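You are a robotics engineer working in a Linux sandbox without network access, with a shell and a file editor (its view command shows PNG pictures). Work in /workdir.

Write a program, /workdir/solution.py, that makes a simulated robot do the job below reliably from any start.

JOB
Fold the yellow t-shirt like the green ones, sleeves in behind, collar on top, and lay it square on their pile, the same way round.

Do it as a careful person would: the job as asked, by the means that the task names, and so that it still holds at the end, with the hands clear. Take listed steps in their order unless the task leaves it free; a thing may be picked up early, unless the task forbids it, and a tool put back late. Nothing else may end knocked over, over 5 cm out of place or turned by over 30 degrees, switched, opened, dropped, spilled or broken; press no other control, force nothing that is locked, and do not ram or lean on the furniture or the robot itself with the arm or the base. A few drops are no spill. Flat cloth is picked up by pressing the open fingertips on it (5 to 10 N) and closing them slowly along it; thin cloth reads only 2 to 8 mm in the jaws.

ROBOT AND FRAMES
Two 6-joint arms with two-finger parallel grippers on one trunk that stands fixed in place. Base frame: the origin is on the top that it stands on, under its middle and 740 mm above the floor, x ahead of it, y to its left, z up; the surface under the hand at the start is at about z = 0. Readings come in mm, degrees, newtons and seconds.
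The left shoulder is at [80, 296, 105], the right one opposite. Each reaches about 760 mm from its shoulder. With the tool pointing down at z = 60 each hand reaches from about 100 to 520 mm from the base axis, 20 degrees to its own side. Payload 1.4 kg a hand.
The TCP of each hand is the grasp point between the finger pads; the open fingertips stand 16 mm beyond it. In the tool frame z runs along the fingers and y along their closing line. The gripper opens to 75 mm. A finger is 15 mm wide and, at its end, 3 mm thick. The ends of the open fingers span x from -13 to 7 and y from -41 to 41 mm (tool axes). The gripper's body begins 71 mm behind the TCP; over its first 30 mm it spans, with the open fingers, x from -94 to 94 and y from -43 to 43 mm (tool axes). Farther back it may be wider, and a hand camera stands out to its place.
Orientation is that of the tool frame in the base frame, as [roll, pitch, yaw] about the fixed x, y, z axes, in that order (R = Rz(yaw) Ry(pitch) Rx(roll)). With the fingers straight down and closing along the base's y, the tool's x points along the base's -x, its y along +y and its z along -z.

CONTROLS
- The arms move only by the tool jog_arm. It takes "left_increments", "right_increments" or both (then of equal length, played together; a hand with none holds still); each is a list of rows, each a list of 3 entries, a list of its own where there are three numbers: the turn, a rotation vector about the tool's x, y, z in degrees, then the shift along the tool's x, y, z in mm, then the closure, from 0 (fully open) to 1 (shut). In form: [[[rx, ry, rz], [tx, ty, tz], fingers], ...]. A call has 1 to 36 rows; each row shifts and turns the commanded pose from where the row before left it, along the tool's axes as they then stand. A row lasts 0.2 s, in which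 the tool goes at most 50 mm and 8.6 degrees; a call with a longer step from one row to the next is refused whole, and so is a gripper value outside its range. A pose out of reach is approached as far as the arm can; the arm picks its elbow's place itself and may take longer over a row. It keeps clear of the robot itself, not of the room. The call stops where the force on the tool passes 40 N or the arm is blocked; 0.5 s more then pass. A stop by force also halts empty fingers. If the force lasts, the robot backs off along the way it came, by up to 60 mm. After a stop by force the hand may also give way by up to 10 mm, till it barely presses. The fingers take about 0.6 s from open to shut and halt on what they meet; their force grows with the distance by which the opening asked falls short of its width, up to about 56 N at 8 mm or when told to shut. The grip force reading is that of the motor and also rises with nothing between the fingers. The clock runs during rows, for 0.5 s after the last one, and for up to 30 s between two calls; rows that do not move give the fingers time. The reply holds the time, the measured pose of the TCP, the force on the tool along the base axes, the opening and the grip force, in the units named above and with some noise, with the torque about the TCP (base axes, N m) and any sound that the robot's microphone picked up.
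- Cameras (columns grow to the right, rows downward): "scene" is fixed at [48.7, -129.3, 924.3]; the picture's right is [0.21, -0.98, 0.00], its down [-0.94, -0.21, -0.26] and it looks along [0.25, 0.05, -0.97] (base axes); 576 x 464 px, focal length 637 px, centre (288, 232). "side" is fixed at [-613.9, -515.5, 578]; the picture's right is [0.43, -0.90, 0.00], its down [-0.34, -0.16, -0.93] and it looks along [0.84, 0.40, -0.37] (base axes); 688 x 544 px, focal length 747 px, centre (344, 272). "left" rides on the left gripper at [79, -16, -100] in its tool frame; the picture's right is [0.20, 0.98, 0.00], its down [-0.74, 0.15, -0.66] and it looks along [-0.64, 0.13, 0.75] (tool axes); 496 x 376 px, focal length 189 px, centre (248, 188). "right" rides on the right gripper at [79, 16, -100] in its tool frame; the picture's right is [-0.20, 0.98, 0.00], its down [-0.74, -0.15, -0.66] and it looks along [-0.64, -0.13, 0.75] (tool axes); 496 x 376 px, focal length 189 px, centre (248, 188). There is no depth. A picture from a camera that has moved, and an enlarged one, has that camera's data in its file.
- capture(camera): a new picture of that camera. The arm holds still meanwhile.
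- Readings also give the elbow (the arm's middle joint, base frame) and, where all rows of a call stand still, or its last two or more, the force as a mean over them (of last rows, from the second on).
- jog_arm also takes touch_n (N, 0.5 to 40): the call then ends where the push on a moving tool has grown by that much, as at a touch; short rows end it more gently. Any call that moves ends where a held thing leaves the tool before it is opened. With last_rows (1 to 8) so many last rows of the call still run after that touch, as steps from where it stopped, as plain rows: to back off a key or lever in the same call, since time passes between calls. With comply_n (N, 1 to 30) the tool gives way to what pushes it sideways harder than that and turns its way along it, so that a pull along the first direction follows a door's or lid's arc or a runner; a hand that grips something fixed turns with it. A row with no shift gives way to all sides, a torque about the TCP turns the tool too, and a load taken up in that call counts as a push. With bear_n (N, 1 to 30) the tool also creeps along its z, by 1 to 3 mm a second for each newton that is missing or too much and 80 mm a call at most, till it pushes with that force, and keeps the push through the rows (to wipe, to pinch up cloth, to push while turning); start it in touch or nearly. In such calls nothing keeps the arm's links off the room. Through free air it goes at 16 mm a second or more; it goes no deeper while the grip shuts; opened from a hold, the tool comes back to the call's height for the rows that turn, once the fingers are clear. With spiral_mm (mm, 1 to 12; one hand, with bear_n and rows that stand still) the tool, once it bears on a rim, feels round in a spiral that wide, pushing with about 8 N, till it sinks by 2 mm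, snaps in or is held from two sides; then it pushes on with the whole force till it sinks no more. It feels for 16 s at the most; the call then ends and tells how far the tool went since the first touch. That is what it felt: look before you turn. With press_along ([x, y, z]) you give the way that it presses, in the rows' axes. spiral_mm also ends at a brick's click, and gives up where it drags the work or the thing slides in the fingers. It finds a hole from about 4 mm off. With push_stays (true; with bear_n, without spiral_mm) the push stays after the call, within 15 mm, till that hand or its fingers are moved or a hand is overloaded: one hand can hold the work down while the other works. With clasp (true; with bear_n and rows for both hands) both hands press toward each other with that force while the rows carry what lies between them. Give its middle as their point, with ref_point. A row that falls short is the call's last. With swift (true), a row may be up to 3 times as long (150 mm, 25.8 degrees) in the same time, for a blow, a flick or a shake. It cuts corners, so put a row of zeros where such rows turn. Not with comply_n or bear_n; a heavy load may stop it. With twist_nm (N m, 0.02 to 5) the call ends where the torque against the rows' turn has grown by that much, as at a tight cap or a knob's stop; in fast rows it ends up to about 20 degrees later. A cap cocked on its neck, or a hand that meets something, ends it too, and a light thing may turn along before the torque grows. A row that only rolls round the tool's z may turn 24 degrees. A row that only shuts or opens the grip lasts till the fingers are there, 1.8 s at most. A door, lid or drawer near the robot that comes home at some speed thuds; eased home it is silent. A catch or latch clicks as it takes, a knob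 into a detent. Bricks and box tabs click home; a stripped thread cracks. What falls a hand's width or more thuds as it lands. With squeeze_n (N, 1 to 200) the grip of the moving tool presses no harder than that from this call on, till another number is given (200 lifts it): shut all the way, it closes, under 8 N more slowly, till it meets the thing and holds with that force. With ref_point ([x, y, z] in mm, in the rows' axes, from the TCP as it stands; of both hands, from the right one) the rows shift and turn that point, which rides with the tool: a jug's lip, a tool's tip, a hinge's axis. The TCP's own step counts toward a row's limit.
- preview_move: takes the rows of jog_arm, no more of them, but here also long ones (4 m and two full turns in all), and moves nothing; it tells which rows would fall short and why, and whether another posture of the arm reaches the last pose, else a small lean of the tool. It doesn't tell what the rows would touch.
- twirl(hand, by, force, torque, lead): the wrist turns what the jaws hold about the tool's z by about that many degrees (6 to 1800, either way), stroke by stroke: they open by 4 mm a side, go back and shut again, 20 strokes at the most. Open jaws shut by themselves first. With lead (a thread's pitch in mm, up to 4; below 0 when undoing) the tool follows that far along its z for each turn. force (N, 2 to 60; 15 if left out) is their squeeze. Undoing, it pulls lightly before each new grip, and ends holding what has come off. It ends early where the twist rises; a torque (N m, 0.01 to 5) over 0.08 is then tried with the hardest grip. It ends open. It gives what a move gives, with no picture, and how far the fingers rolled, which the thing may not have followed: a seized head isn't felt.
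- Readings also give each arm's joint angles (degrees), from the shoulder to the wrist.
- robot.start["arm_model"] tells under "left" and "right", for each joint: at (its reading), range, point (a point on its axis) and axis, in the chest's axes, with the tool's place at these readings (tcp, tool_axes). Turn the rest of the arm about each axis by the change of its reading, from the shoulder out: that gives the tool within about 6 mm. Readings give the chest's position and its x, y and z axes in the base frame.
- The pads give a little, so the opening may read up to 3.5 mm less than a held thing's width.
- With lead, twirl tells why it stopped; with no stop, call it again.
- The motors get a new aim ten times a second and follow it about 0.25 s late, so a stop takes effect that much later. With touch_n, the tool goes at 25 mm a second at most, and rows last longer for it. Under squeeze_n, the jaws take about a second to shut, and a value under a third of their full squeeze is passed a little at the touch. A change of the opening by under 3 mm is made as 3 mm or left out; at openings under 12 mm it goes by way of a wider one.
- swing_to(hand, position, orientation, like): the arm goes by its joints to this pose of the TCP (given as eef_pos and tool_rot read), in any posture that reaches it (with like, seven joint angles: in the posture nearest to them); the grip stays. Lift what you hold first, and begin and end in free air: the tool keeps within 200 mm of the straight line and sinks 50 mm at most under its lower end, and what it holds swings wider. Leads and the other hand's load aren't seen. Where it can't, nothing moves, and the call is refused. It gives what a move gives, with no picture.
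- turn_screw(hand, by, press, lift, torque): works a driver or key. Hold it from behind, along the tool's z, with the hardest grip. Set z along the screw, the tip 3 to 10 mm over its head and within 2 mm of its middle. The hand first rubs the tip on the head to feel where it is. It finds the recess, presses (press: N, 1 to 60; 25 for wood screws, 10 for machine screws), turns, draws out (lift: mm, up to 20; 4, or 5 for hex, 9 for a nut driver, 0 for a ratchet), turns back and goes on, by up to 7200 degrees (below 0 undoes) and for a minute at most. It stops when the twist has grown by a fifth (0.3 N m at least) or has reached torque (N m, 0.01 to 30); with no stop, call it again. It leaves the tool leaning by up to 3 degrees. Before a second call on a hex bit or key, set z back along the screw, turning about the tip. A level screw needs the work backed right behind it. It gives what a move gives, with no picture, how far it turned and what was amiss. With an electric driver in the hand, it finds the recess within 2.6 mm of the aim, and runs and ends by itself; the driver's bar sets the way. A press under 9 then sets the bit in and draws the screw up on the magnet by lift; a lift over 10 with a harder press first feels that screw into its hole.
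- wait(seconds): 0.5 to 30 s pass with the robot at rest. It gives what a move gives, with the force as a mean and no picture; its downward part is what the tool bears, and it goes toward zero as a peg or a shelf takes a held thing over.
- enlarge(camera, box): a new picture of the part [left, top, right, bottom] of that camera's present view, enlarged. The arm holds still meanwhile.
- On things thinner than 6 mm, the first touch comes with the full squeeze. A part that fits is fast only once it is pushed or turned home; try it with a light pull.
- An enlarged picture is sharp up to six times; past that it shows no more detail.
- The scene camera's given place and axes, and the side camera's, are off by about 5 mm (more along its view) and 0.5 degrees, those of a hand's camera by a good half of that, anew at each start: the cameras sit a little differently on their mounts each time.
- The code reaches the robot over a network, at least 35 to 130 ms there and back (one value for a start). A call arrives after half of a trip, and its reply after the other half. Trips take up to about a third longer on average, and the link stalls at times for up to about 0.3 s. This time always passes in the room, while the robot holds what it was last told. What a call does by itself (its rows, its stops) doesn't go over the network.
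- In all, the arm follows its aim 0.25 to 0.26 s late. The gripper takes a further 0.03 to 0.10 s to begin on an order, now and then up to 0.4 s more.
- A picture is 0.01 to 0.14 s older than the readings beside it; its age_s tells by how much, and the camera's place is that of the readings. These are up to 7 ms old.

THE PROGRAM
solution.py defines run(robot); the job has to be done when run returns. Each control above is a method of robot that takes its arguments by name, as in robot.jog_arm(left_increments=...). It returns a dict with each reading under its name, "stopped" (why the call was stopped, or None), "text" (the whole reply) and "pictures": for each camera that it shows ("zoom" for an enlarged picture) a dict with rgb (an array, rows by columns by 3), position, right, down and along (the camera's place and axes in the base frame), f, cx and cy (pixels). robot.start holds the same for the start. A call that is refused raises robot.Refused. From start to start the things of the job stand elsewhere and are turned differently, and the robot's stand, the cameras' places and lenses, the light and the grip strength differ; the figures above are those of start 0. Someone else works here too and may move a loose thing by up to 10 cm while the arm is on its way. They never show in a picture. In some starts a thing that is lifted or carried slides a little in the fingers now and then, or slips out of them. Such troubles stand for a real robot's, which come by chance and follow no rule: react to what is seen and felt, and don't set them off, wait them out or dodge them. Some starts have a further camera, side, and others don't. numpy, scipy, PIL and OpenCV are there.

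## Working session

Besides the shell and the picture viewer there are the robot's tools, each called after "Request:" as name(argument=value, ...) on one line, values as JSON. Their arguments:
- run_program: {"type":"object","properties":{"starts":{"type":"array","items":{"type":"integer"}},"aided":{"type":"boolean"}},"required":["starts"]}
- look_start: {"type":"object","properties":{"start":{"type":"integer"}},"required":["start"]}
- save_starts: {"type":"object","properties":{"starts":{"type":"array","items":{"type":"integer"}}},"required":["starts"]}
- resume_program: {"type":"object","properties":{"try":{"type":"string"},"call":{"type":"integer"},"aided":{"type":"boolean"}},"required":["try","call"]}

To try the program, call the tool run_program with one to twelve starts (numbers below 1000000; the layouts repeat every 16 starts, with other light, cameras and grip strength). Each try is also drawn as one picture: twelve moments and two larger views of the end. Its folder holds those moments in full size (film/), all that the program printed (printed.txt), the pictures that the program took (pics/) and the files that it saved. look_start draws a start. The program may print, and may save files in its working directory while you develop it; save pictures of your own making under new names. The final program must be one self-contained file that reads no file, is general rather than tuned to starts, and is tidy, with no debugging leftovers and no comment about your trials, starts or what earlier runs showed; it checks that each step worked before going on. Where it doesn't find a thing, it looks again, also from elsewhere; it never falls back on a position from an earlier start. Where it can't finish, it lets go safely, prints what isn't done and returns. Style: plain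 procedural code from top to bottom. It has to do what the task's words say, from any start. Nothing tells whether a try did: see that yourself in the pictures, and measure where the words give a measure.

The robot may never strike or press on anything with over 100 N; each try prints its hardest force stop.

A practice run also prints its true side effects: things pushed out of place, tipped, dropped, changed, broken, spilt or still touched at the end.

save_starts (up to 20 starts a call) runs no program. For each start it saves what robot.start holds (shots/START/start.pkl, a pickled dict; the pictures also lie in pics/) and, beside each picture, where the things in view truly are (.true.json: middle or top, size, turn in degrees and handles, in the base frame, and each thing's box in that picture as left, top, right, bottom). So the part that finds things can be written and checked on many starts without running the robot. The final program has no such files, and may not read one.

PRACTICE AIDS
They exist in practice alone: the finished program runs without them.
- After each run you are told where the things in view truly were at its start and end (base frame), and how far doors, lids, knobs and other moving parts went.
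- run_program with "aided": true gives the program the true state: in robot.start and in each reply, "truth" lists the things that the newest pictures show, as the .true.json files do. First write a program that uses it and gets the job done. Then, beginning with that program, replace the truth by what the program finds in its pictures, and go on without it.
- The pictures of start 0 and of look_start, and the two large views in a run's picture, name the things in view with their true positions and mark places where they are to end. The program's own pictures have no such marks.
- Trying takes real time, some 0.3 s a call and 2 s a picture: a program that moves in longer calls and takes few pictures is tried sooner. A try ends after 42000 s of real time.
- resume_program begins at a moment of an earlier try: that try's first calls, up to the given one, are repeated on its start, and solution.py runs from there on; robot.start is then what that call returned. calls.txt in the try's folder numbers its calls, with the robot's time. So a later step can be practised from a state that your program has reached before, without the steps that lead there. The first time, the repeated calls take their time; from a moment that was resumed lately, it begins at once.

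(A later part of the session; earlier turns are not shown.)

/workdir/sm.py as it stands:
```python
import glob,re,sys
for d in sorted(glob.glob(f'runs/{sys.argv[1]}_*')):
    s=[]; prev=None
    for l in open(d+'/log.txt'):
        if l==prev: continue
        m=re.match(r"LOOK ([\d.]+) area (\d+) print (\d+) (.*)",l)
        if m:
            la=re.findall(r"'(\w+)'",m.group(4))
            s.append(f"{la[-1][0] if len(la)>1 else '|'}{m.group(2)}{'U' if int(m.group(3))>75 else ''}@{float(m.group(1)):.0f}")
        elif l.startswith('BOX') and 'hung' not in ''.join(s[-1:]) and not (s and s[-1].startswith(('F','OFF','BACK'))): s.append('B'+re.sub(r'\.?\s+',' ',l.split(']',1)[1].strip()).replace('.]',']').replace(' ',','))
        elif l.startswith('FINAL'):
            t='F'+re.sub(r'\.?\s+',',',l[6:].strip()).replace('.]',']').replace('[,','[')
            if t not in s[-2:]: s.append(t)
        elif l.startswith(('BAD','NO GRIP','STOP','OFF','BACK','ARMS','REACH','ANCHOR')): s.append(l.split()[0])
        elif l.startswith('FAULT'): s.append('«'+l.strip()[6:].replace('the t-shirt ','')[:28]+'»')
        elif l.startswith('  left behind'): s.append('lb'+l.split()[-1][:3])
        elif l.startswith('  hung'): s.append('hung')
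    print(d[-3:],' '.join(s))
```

View /workdir/v/a.png

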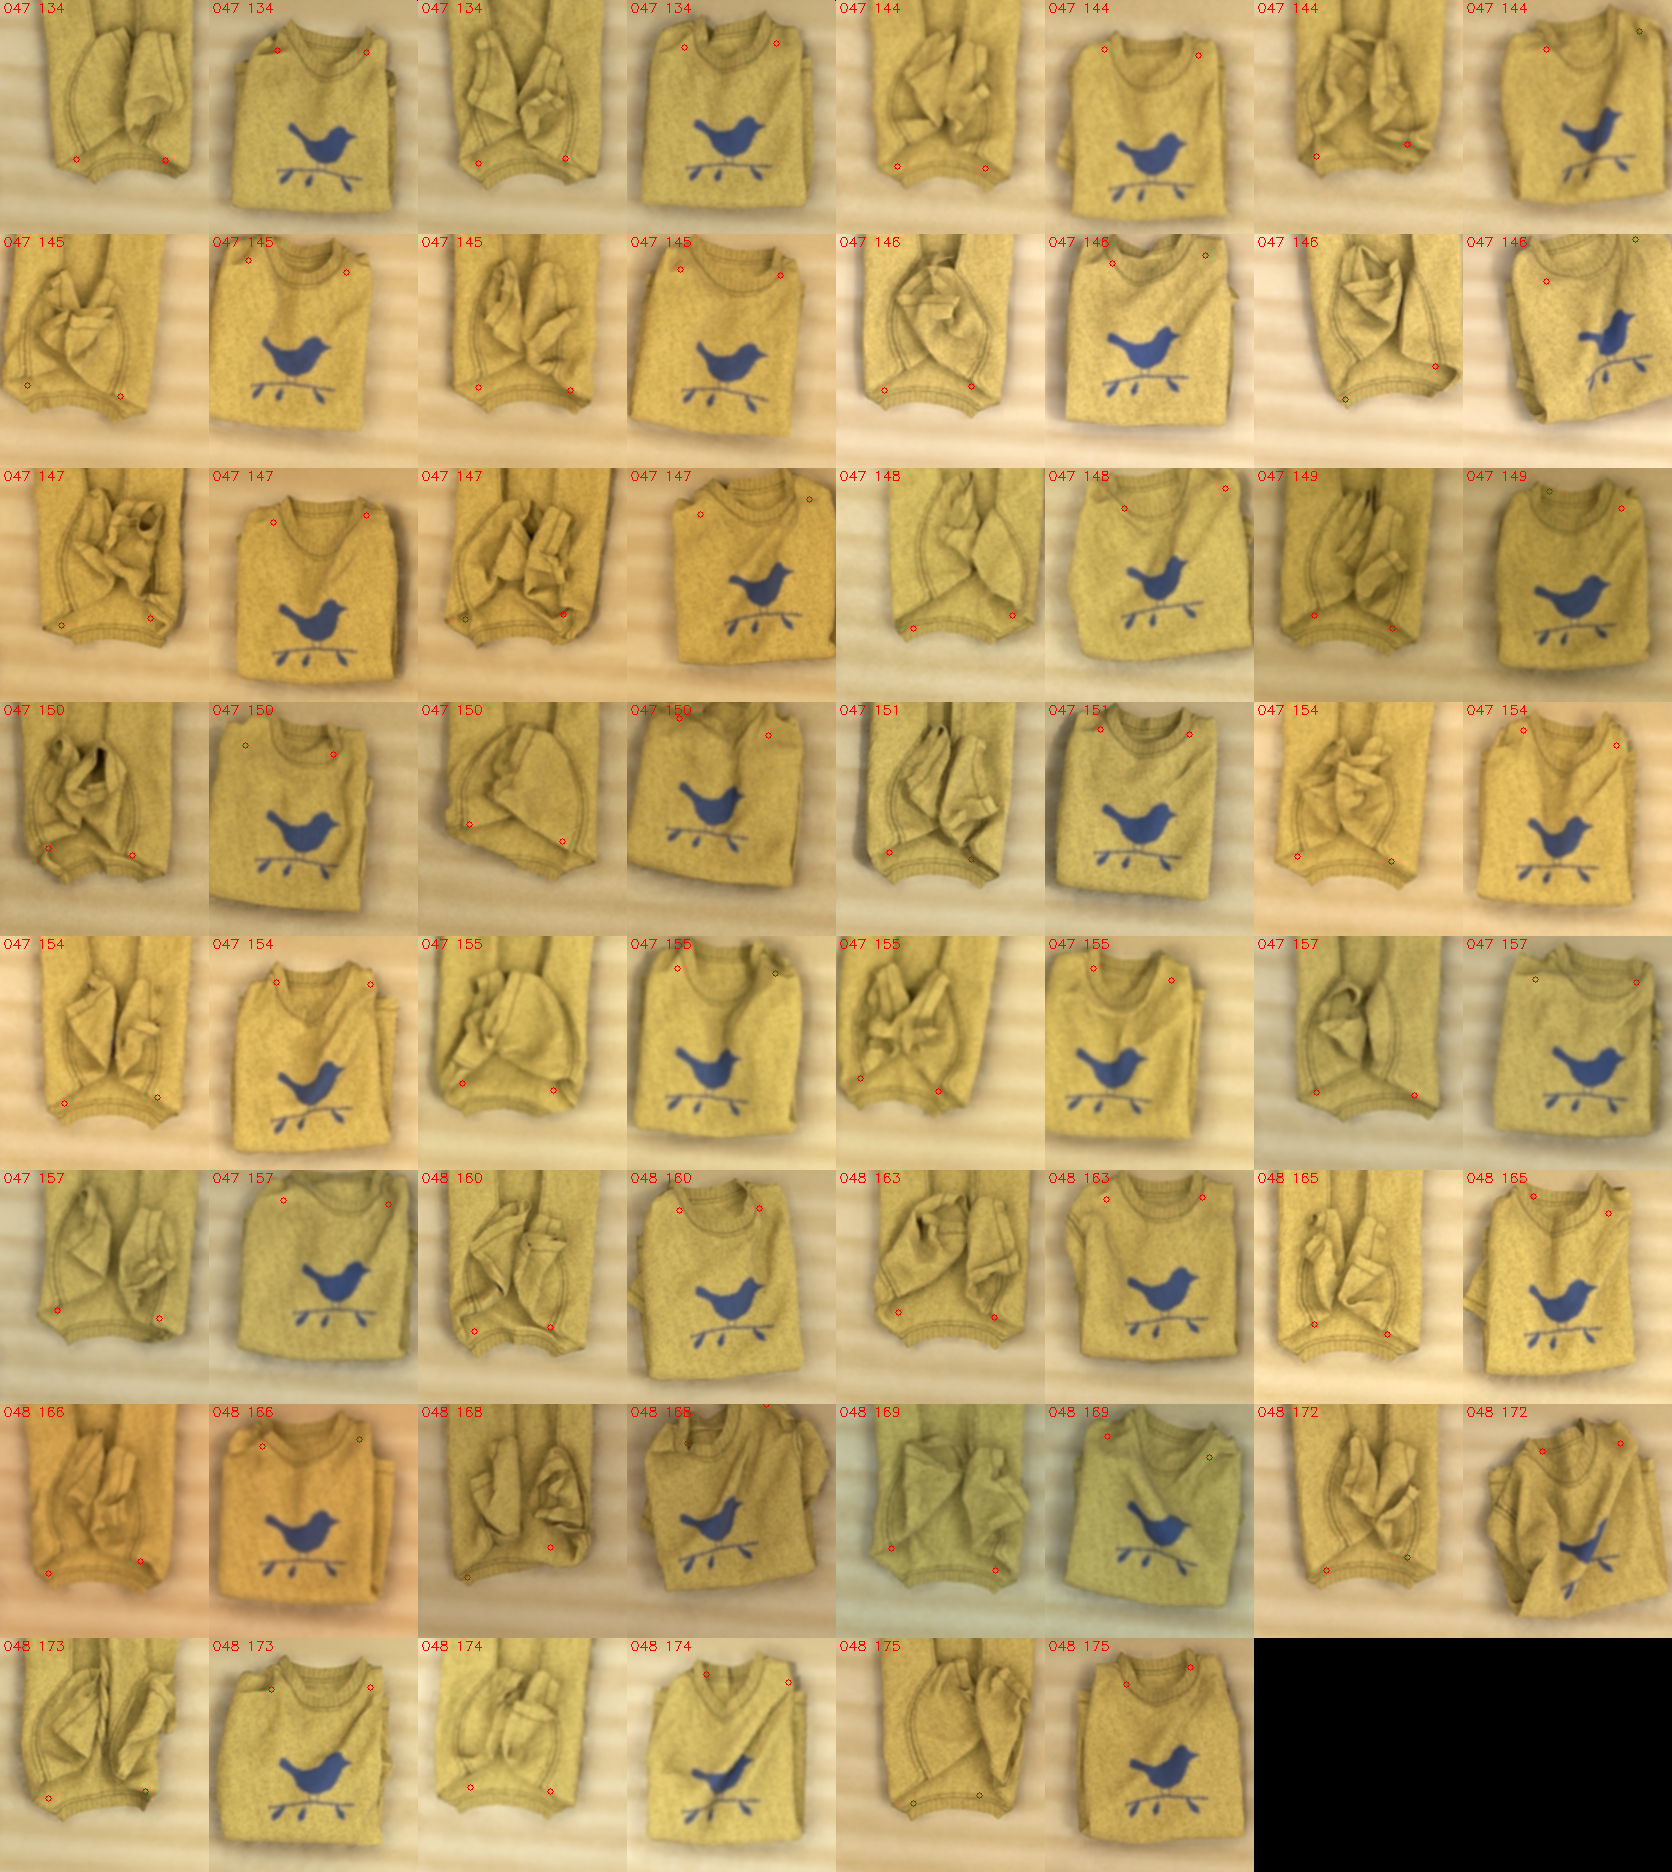

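```bash
cd /workdir && grep -h -A16 "holds left" runs/048_start{166,163,174}/log.txt | grep -v "truth\|PILE" | cut -c1-170; cat eg.py | head -30; python eg.py 048 right 160 163 165 166 169 172 173 174 175
```

```text
  holds left [63. 92.] 57 101
  holds right [  49. -103.] 43 106
  hover 166.0 l [297,159,23,11,-5,-67] e[-10,10,1] gap 55.2 r [428,1,38,14,17,-7] e[-3,-8,9] gap 55.4
  edge left 1.5 [310. 152.   9.]
  edge right 0.5 [434.   6.  11.]
  edge left 16.5 [317. 140.  10.]
  edge right 9.5 [425.  10.  11.]
  pinch 172.0 l [336,111,9,18,-7,-68] e[5,-2,17] gap 6.2 r [418,26,7,18,16,-8] e[20,-3,20] gap 0.0
  hover 179.1 r [422,10,41,14,19,-7] e[-1,5,14] gap 62.4
  edge right 12.5 [416.   6.  12.]
  pinch 182.6 r [410,14,6,15,17,-8] e[17,-3,18] gap 1.6
  raised 186.6 l [236,33,169,72,11,-6] e[-2,-3,-6] gap 6.0 r [329,-73,166,29,51,-59] e[6,0,-9] gap 1.6
  left behind -12.33854368689255
  hung 190.5 l [391,-378,222,92,17,-6] e[0,2,8] gap 6.0 r [512,-427,212,38,51,-57] e[-7,1,-3] gap 1.6
--
  holds left [54. 90.] 48 106
  holds right [ 48. -81.] 42 98
  hover 146.2 l [302,149,24,12,-4,-72] e[-10,11,2] gap 64.0 r [441,15,42,19,18,-10] e[0,-8,12] gap 64.4
  edge left 3.5 [316. 141.   8.]
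  edge right None [445.  22.  10.]
  edge left 12.5 [325. 127.   9.]
  pinch 152.6 l [345,100,4,17,-5,-73] e[2,0,14] gap 6.3 r [423,47,13,25,20,-10] e[16,10,28] gap 6.3
  raised 156.7 l [256,14,166,72,11,-6] e[-1,-1,-9] gap 6.3 r [360,-60,167,27,51,-61] e[4,2,-8] gap 5.9
  left behind -4.606110585992835
BOX 165.1 [361.  46.] 60 [198. 209.] 0.9 11
SIDEVIEW 27 -302 [-56, -31, -17, -3, 5, 13, 19, 26, 25, 16, 5, -9, -37, -63, -78]
FAULT 171.7 the t-shirt is not on the pile
--
  holds left [61. 88.] 55 90
  holds right [ 56. -93.] 50 94
  hover 168.4 l [297,140,22,12,-4,-71] e[-11,9,0] gap 51.4 r [420,5,37,14,17,-6] e[-2,-8,10] gap 50.8
  edge left 13.5 [310. 132.   5.]
  edge right 4.5 [424.  12.  10.]
  pinch 172.1 l [325,107,2,17,-6,-72] e[2,-1,14] gap 6.7 r [414,30,10,19,18,-6] e[18,2,24] gap 2.7
  hover 174.6 r [413,16,36,14,19,-6] e[-1,7,9] gap 58.4
  edge right 11.5 [407.  10.  12.]
  pinch 178.2 r [403,21,10,16,19,-6] e[16,2,21] gap 4.8
  raised 182.3 l [229,29,168,72,12,-6] e[-2,-1,-7] gap 6.1 r [319,-72,163,30,51,-58] e[2,-2,-12] gap 2.9
  left behind -24.511139056594157
  hung 185.7 l [314,-331,228,73,-7,1] e[-3,-2,10] gap 6.1 r [340,-451,217,36,48,-57] e[-2,8,0] gap 2.5
  laid 190.2 l [483,-293,102,72,-11,-68] e[1,1,16] gap 5.2 r [506,-422,78,9,22,-41] e[-2,3,6] gap 2.5
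# eg.py BATCH hand k...: the hand camera's pictures at the pack's pinch
from pk import *
def pics(d,hand):
    T=[float(l.split()[1]) for l in open(d+'/calls.txt') if 'capture' in l or 'enlarge' in l]
    P=[(t,f) for t,f in zip(T,[f for f in sorted(glob.glob(d+'/pics/*.png')) if '/000_' not in f]) if f.endswith(hand+'.png')]
    on=False; out=[]; t=0; n=-1; k=0
    for l in open(d+'/log.txt'):
        if l.startswith('  holds left'): on=True; n+=1
        if l.startswith(('  raised','LOOK')): on=False
        if l.startswith('  hover'): t=float(l.split()[1]); k=0
        if on and l.startswith('  edge '+hand):
            out.append((n,l.split()[2],[f for a,f in P if a>t][k])); k+=1
    return out
if __name__=='__main__':
    ims=[]
    for k in sys.argv[3:]:
        for n,e,f in pics(f'runs/{sys.argv[1]}_start{k}',sys.argv[2]):
            im=cv2.resize(cv2.imread(f)[:250,100:400],(330,275)); cv2.putText(im,f'{k}:{n} {e}',(3,16),0,0.6,(0,0,255),2); ims.append(im)
    cv2.imwrite('v/a.png',grid(ims,6))
```

View /workdir/v/a.png

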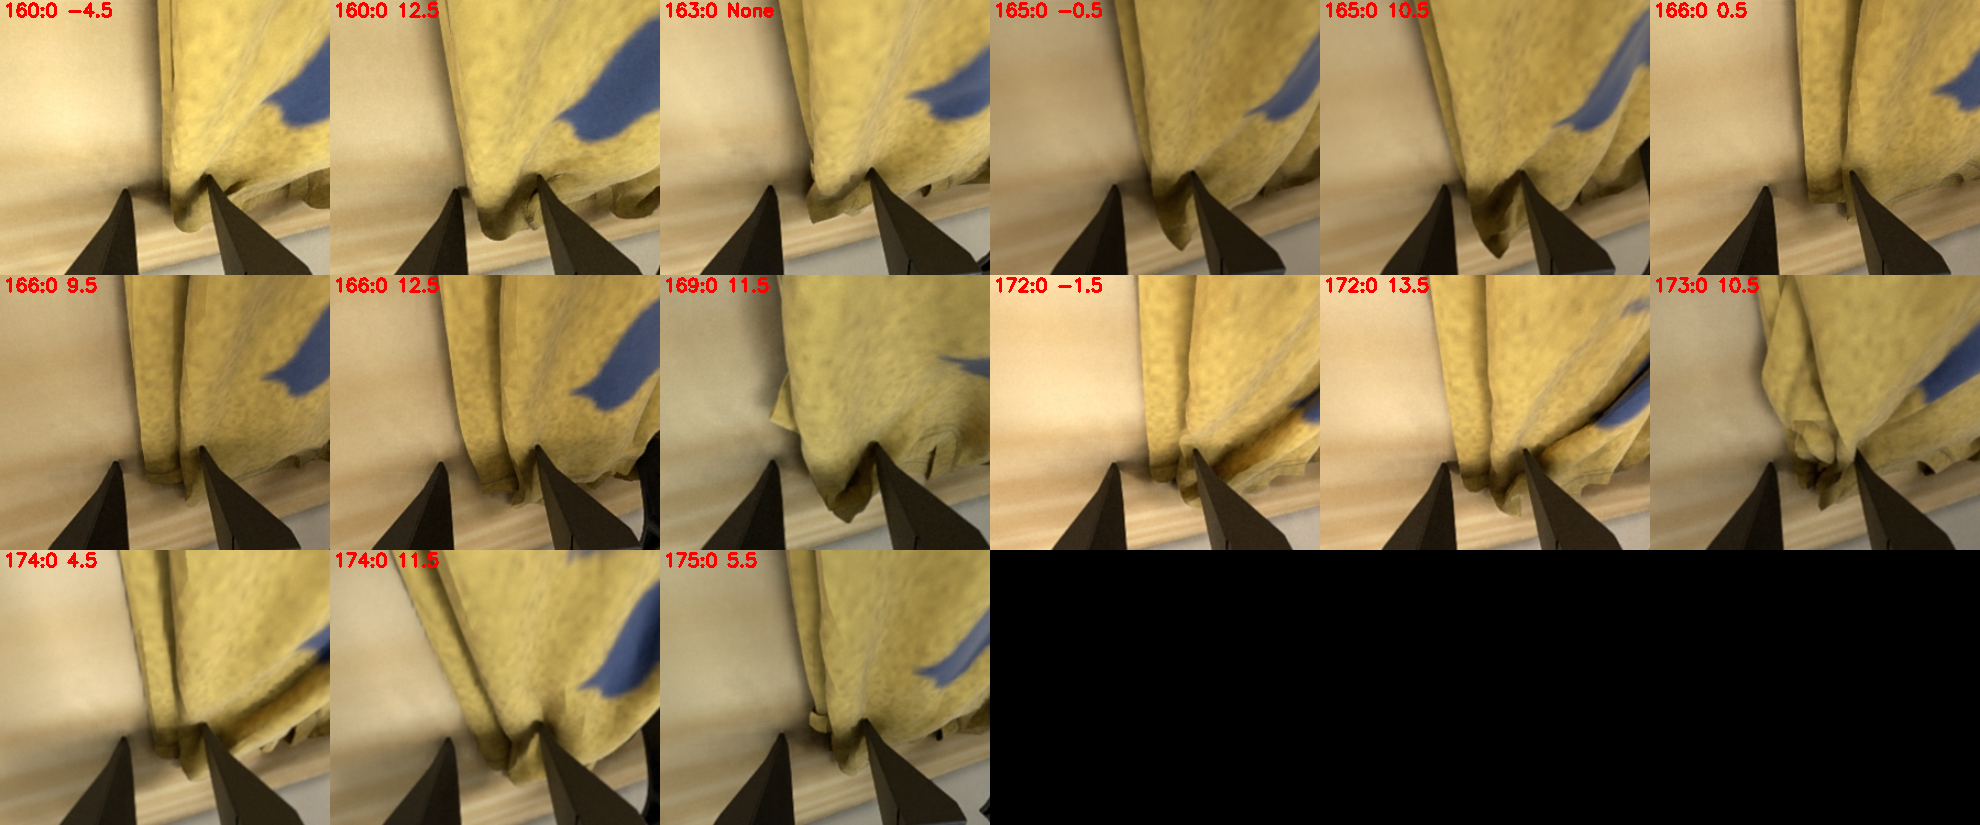

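```bash
cd /workdir && python eg.py 048 left 160 163 165 166 169 172 173 174 175; cp v/a.png v/b.png; python hg.py 048 160 163 165 172 173 174; python - <<'E'
import cv2,numpy as np
a,b=cv2.imread('/workdir/v/a.png'),cv2.imread('/workdir/v/b.png'); print(a.shape,b.shape)
w=1800; cv2.imwrite('/workdir/v/a.png',np.vstack([cv2.resize(i,(w,i.shape[0]*w//i.shape[1])) for i in (b,a)]))
E
```

```text
(1320, 1980, 3) (825, 1980, 3)
```

View /workdir/v/a.png

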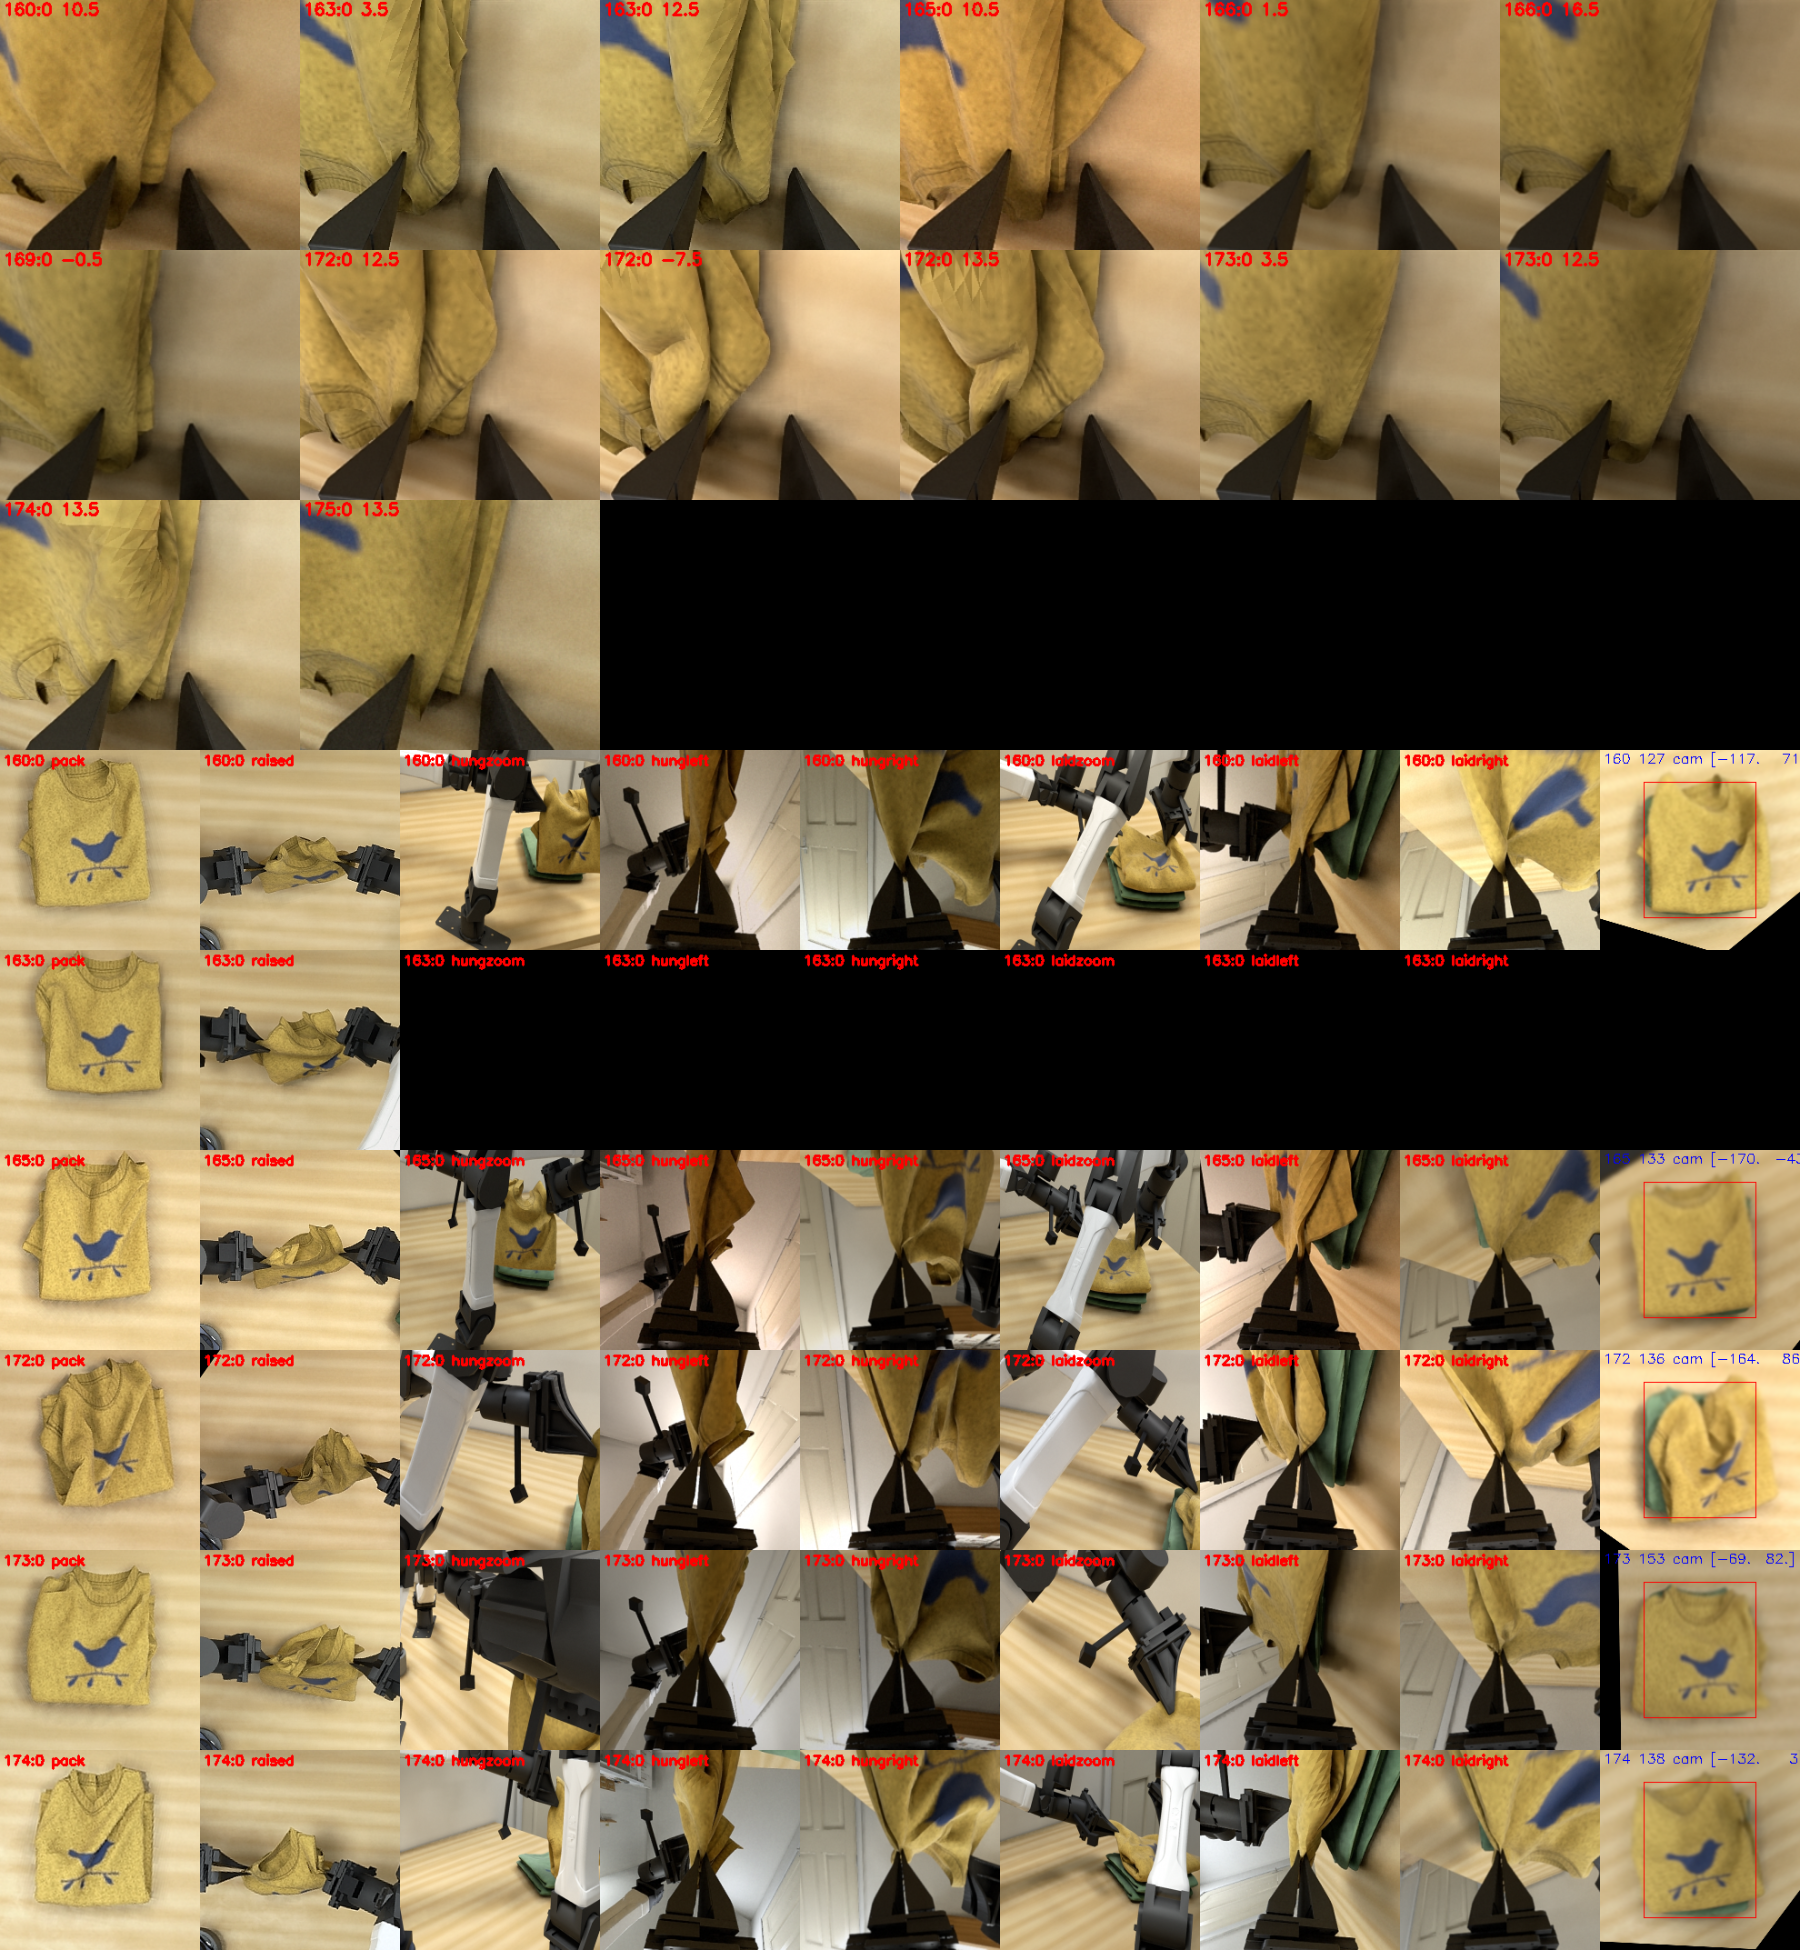

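```bash
cd /workdir && python sm.py 047 | sed 's/B[0-9-]*,\[[0-9,]*\],[0-9.]*,[0-9]*//g; s/F\[[-0-9,]*\],[-0-9]*,\[[0-9,]*\],green,[0-9]*//g; s/ARMS //g; s/hung//g' | cut -c1-330; grep -h "left behind" runs/04[3-7]*/log.txt | awk '{printf "%d ", $3}'; grep -h -B3 drawn runs/047*/log.txt | grep -A1 truth | grep -v "^--" | cut -c1-120 | paste - - | awk '{print $2, $(NF-1), $NF}' | cut -c1-130 | head -40
```

```text
134 |30@3 d102@41 h135@60  STOP lb-49  STOP   «223.1 is not the same way ro» |46@237 d54@270 d53@302 d96U@346 STOP STOP STOP STOP e101@378 h132@398  lb-41   BACK  «544.3 None»
144 |30@2 d101@34 h135@54  lb-46   «168.5 None» |36@184 d95U@226 e114U@260 h138U@280 t95@305 e102@334 h132@354  lb-31   «469.9 None»
145 |31@3 d110@34 h127@55 h137@76  lb-51   BACK  «260.8 the green t-shirts sho» |44@276 d58@318 d77U@373 e91@398 h137@418  lb-52   BACK  «592.2 None»
146 |30@3 d100@33 h141@53 STOP  lb-15   «198.1 None» |47@213 d64@246 e73@266 e102U@286 e84@307 d84@339 e94@367 h127U@386 t106@405 h122@424 h120@444 e112@475 h129@495  BAD |46U@565
147 |30@2 d99@40 h131@59  lb-43   «185.9 None» |37@201 d104@246 h129U@265 t104@289 e112@318 h133@338  lb-21   «450.6 is not folded neatly t» |46@465 d58@526 d92@567 e118@600 h134@620
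148 |30@2 d39@47 NO d62@84 h122@104 h131@123  BAD |47U@204 d89@266 e105U@297 h127U@317 t105@335 h107@354 h107@374 e82@406 REACH d96@451 e95@475 h131U@495 t97@519 e119@554 h130@573
149 |30@3 d98@35 h139@55  lb-26   «187.7 None» |42@202 d100@275 h139U@294 t91@321 e88@348 e102@377 h108U@397 STOP t37@424 d100@494 e109@522 h133U@542 t100@568 h128@588 e122@620
150 |30@3 d103@34 h131@54  lb-16   «192.2 is not folded neatly t» |50U@206 d64@276 e91U@298 e115U@319 e98@354 h107@375 h135@395 e106@416 h135@436  BACK
151 |31@2 d99@33 h138@52  lb-30   BACK BACK  «237.4 None» |47@252 d48@270 d70@302 e96U@326 e90@353 h102@377 h96@397 e126@420 h108U@439 STOP t38@465 d52@547 d84@585 e100@605
154 |30@2 d97@35 h138@56  lb-44   BACK  «221.4 None» |50@236 d57U@271 d108@311 h137@332 STOP STOP  lb-35   «477.8 is not the same way ro» |37@493 d102@554 h138@575 BACK
155 |30@2 d89@36 h135@56  lb-53   «189.2 does not lie square on» |43@204 d68@236 e89@262 h122@282 h124@302 e113@330 h134@350  lb-53   BACK  «512.6 None»
157 |30@3 d100@49 h129@70  lb-25   BACK  «244.5 None» |44@259 d72U@279 e82@313 h95U@333 e78U@366 h118U@386 t126@403 h126@424 h125@444 e104@473 h129@493  lb-12  BACK
-39 -53 -5 -38 -31 -32 -27 -39 -49 -41 -46 -31 -51 -52 -15 -43 -21 -26 -16 -30 -44 -35 -53 -53 -25 -12 [[[356,20,2],[348,46,31],[255,-164,10],[220,-13,27]],[246,-246,24],0.33,64,[[191,-269,31],[266,-285,18],[388,20 0 ['none']
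[[[333,-106,3],[272,-163,23],[291,90,23],[221,128,21]],[339,53,2],0.39,55,[[228,-264,21],[263,-253,18],[367,99, 251.2 413
[[[379,3,2],[377,-80,2],[208,119,37],[125,25,2]],[186,107,1],0.37,45,[[83,101,19],[357,-192,15],[385,-91,3],[25 'drawn', 'diagonal
[[[336,94,1],[277,-52,1],[214,-254,27],[358,79,28]],[308,-150,2],0.32,54,[[210,-272,28],[269,-274,27],[374,91,5 282.9 417
[[[134,96,44],[337,98,5],[328,-183,16],[172,116,29]],[370,-40,3],0.37,51,[[355,-215,18],[391,-171,14],[141,148, 'drawn', 'diagonal
[[[144,-75,2],[265,-258,31],[342,-123,6],[343,153,3]],[301,38,2],0.41,43,[[136,-131,2],[253,-299,7],[406,96,14] 322.4 437
[[[287,-38,1],[401,-180,21],[539,32,9],[90,97,16]],[319,164,2],0.65,38,[[70,86,6],[397,-221,4],[547,24,8],[269, 'drawn', 'diagonal
[[[342,247,10],[534,20,2],[394,-202,11],[76,104,13]],[295,38,6],0.68,30,[[358,-217,15],[542,17,9],[342,247,10], 'diagonal', 'ends'
[[[328,267,10],[560,49,3],[354,-190,1],[125,6,1]],[177,-140,2],0.88,33,[[71,3,18],[317,-234,14],[560,49,3],[328 421.] 47
[[[300,63,2],[308,47,27],[229,-216,47],[205,-49,2]],[244,-244,31],0.27,63,[[201,-279,32],[287,-282,13],[350,36, 0 ['none']
[[[356,-111,17],[247,-276,37],[306,-10,1],[183,164,10]],[393,113,7],0.5,40,[[251,-287,24],[260,-295,32],[428,10 202.9 445
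[[[402,2,23],[368,-222,2],[508,74,1],[74,73,26]],[289,194,2],0.65,33,[[63,66,15],[379,-224,10],[521,70,2],[235, 'drawn', 'diagonal
[[[549,20,2],[350,254,11],[137,21,44],[319,-189,19]],[166,-73,2],0.76,53,[[319,-215,4],[553,15,12],[350,254,11] 'diagonal', 'ends'
[[[571,44,2],[344,265,13],[101,30,24],[357,-189,5]],[155,-141,2],0.92,28,[[68,42,8],[316,-231,11],[571,44,2],[3 'ends', 'hem']
[[[424,183,2],[542,52,19],[303,-163,36],[220,21,1]],[233,-20,42],0.64,56,[[131,5,23],[348,-174,9],[555,35,14],[ 'hem', 'turn']
[[[389,242,2],[542,-13,11],[276,-184,19],[181,68,1]],[219,-17,26],0.69,47,[[284,-192,10],[545,-23,5],[383,252,2 'turn', 'ends']
[[[355,261,2],[568,44,8],[334,-182,1],[119,60,1]],[163,-134,9],0.88,34,[[94,77,8],[320,-222,24],[573,36,2],[348 432.] 46
[[[325,81,2],[290,78,21],[176,-225,15],[230,-93,1]],[227,-251,40],0.3,50,[[175,-255,31],[296,-291,19],[336,77,4 54.0 0
[[[190,-30,12],[237,-261,34],[245,60,14],[409,29,2]],[351,118,13],0.4,49,[[222,-254,12],[262,-290,15],[419,69,1 297.9 413
[[[252,-35,2],[356,-182,27],[261,77,1],[267,172,1]],[99,82,22],0.39,44,[[370,-204,16],[390,-195,15],[227,211,8] 'drawn', 'diagonal
[[[192,-35,2],[390,72,2],[350,73,11],[267,-284,1]],[216,-74,30],0.38,45,[[198,-198,13],[272,-307,31],[428,19,11 339.4 376
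[[[309,158,2],[340,15,9],[253,-287,15],[214,148,8]],[312,-53,13],0.36,56,[[223,-284,28],[253,-287,15],[354,122, 355.2 442
[[[98,79,27],[243,90,17],[306,-200,5],[385,213,4]],[438,-13,3],0.52,42,[[314,-217,17],[423,-80,15],[381,224,3], 'drawn', 'diagonal
[[[347,234,2],[541,30,2],[358,-195,1],[99,89,24]],[323,30,6],0.61,45,[[362,-212,11],[549,33,8],[360,243,20],[84 'diagonal', 'ends'
[[[346,267,11],[562,51,7],[351,-156,1],[122,35,7]],[171,-139,2],0.88,30,[[76,29,9],[319,-221,15],[562,51,7],[34 440.] 46
[[[287,85,2],[341,36,18],[223,-200,41],[237,-18,22]],[252,-243,23],0.34,54,[[202,-273,39],[270,-291,13],[359,31 0 ['none']
[[[265,-262,20],[317,-147,2],[241,99,1],[167,48,7]],[302,141,21],0.39,58,[[225,-255,13],[261,-284,22],[382,107, 227.9 437
[[[387,-181,25],[416,-43,41],[309,171,1],[240,73,15]],[160,118,4],0.43,49,[[357,-206,2],[432,-11,42],[205,180,1 'drawn', 'diagonal
[[[355,-174,26],[416,51,16],[132,67,12],[509,71,7]],[307,206,12],0.5,50,[[340,-200,19],[525,70,9],[255,217,23], 'diagonal', 'ends'
[[[325,-152,30],[488,-62,2],[323,106,8],[168,19,15]],[227,229,2],0.68,38,[[321,-171,33],[526,-36,2],[303,272,1] 'ends', 'ends']
[[[505,49,17],[375,207,2],[228,109,1],[308,-143,4]],[187,-89,2],0.57,45,[[302,-169,11],[515,9,9],[339,230,9],[1 'ends', 'ends']
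[[[260,-257,3],[294,-84,1],[348,105,1],[252,-37,3]],[259,95,5],0.31,65,[[232,-284,38],[260,-276,15],[370,128,10 319.8 420
[[[387,-176,2],[366,48,6],[99,112,14],[491,51,9]],[302,189,3],0.57,35,[[364,-213,5],[501,41,15],[249,214,2],[87 'drawn', 'diagonal
[[[488,-10,2],[325,224,3],[139,65,4],[368,-138,6]],[262,-31,4],0.63,44,[[331,-183,10],[525,13,17],[325,234,11], 'diagonal', 'ends'
[[[560,87,10],[351,269,2],[104,53,3],[422,-158,7]],[209,-159,2],0.83,36,[[99,54,10],[400,-186,9],[571,92,2],[34 'ends', 'hem']
[[[392,238,2],[542,51,22],[330,-152,33],[218,67,7]],[192,-46,2],0.7,46,[[303,-189,24],[566,44,8],[375,253,3],[1 'hem', 'turn']
[[[376,239,2],[525,52,4],[276,-174,20],[143,35,7]],[174,-142,3],0.81,42,[[293,-221,19],[567,40,12],[354,261,11] 'turn', 'hem']
[[[374,241,2],[535,57,4],[265,-164,24],[143,39,7]],[178,-136,3],0.79,44,[[282,-214,17],[562,44,7],[350,266,5],[ 'hem', 'hem']
[[[298,276,2],[524,99,2],[319,-142,10],[135,59,24]],[220,-77,2],0.75,47,[[111,40,12],[343,-183,10],[537,94,9],[ 'hem', 'ends']
[[[337,263,2],[543,75,8],[322,-173,9],[127,45,9]],[198,-150,4],0.85,34,[[91,10,13],[355,-223,20],[556,57,14],[3 430.] 52
```

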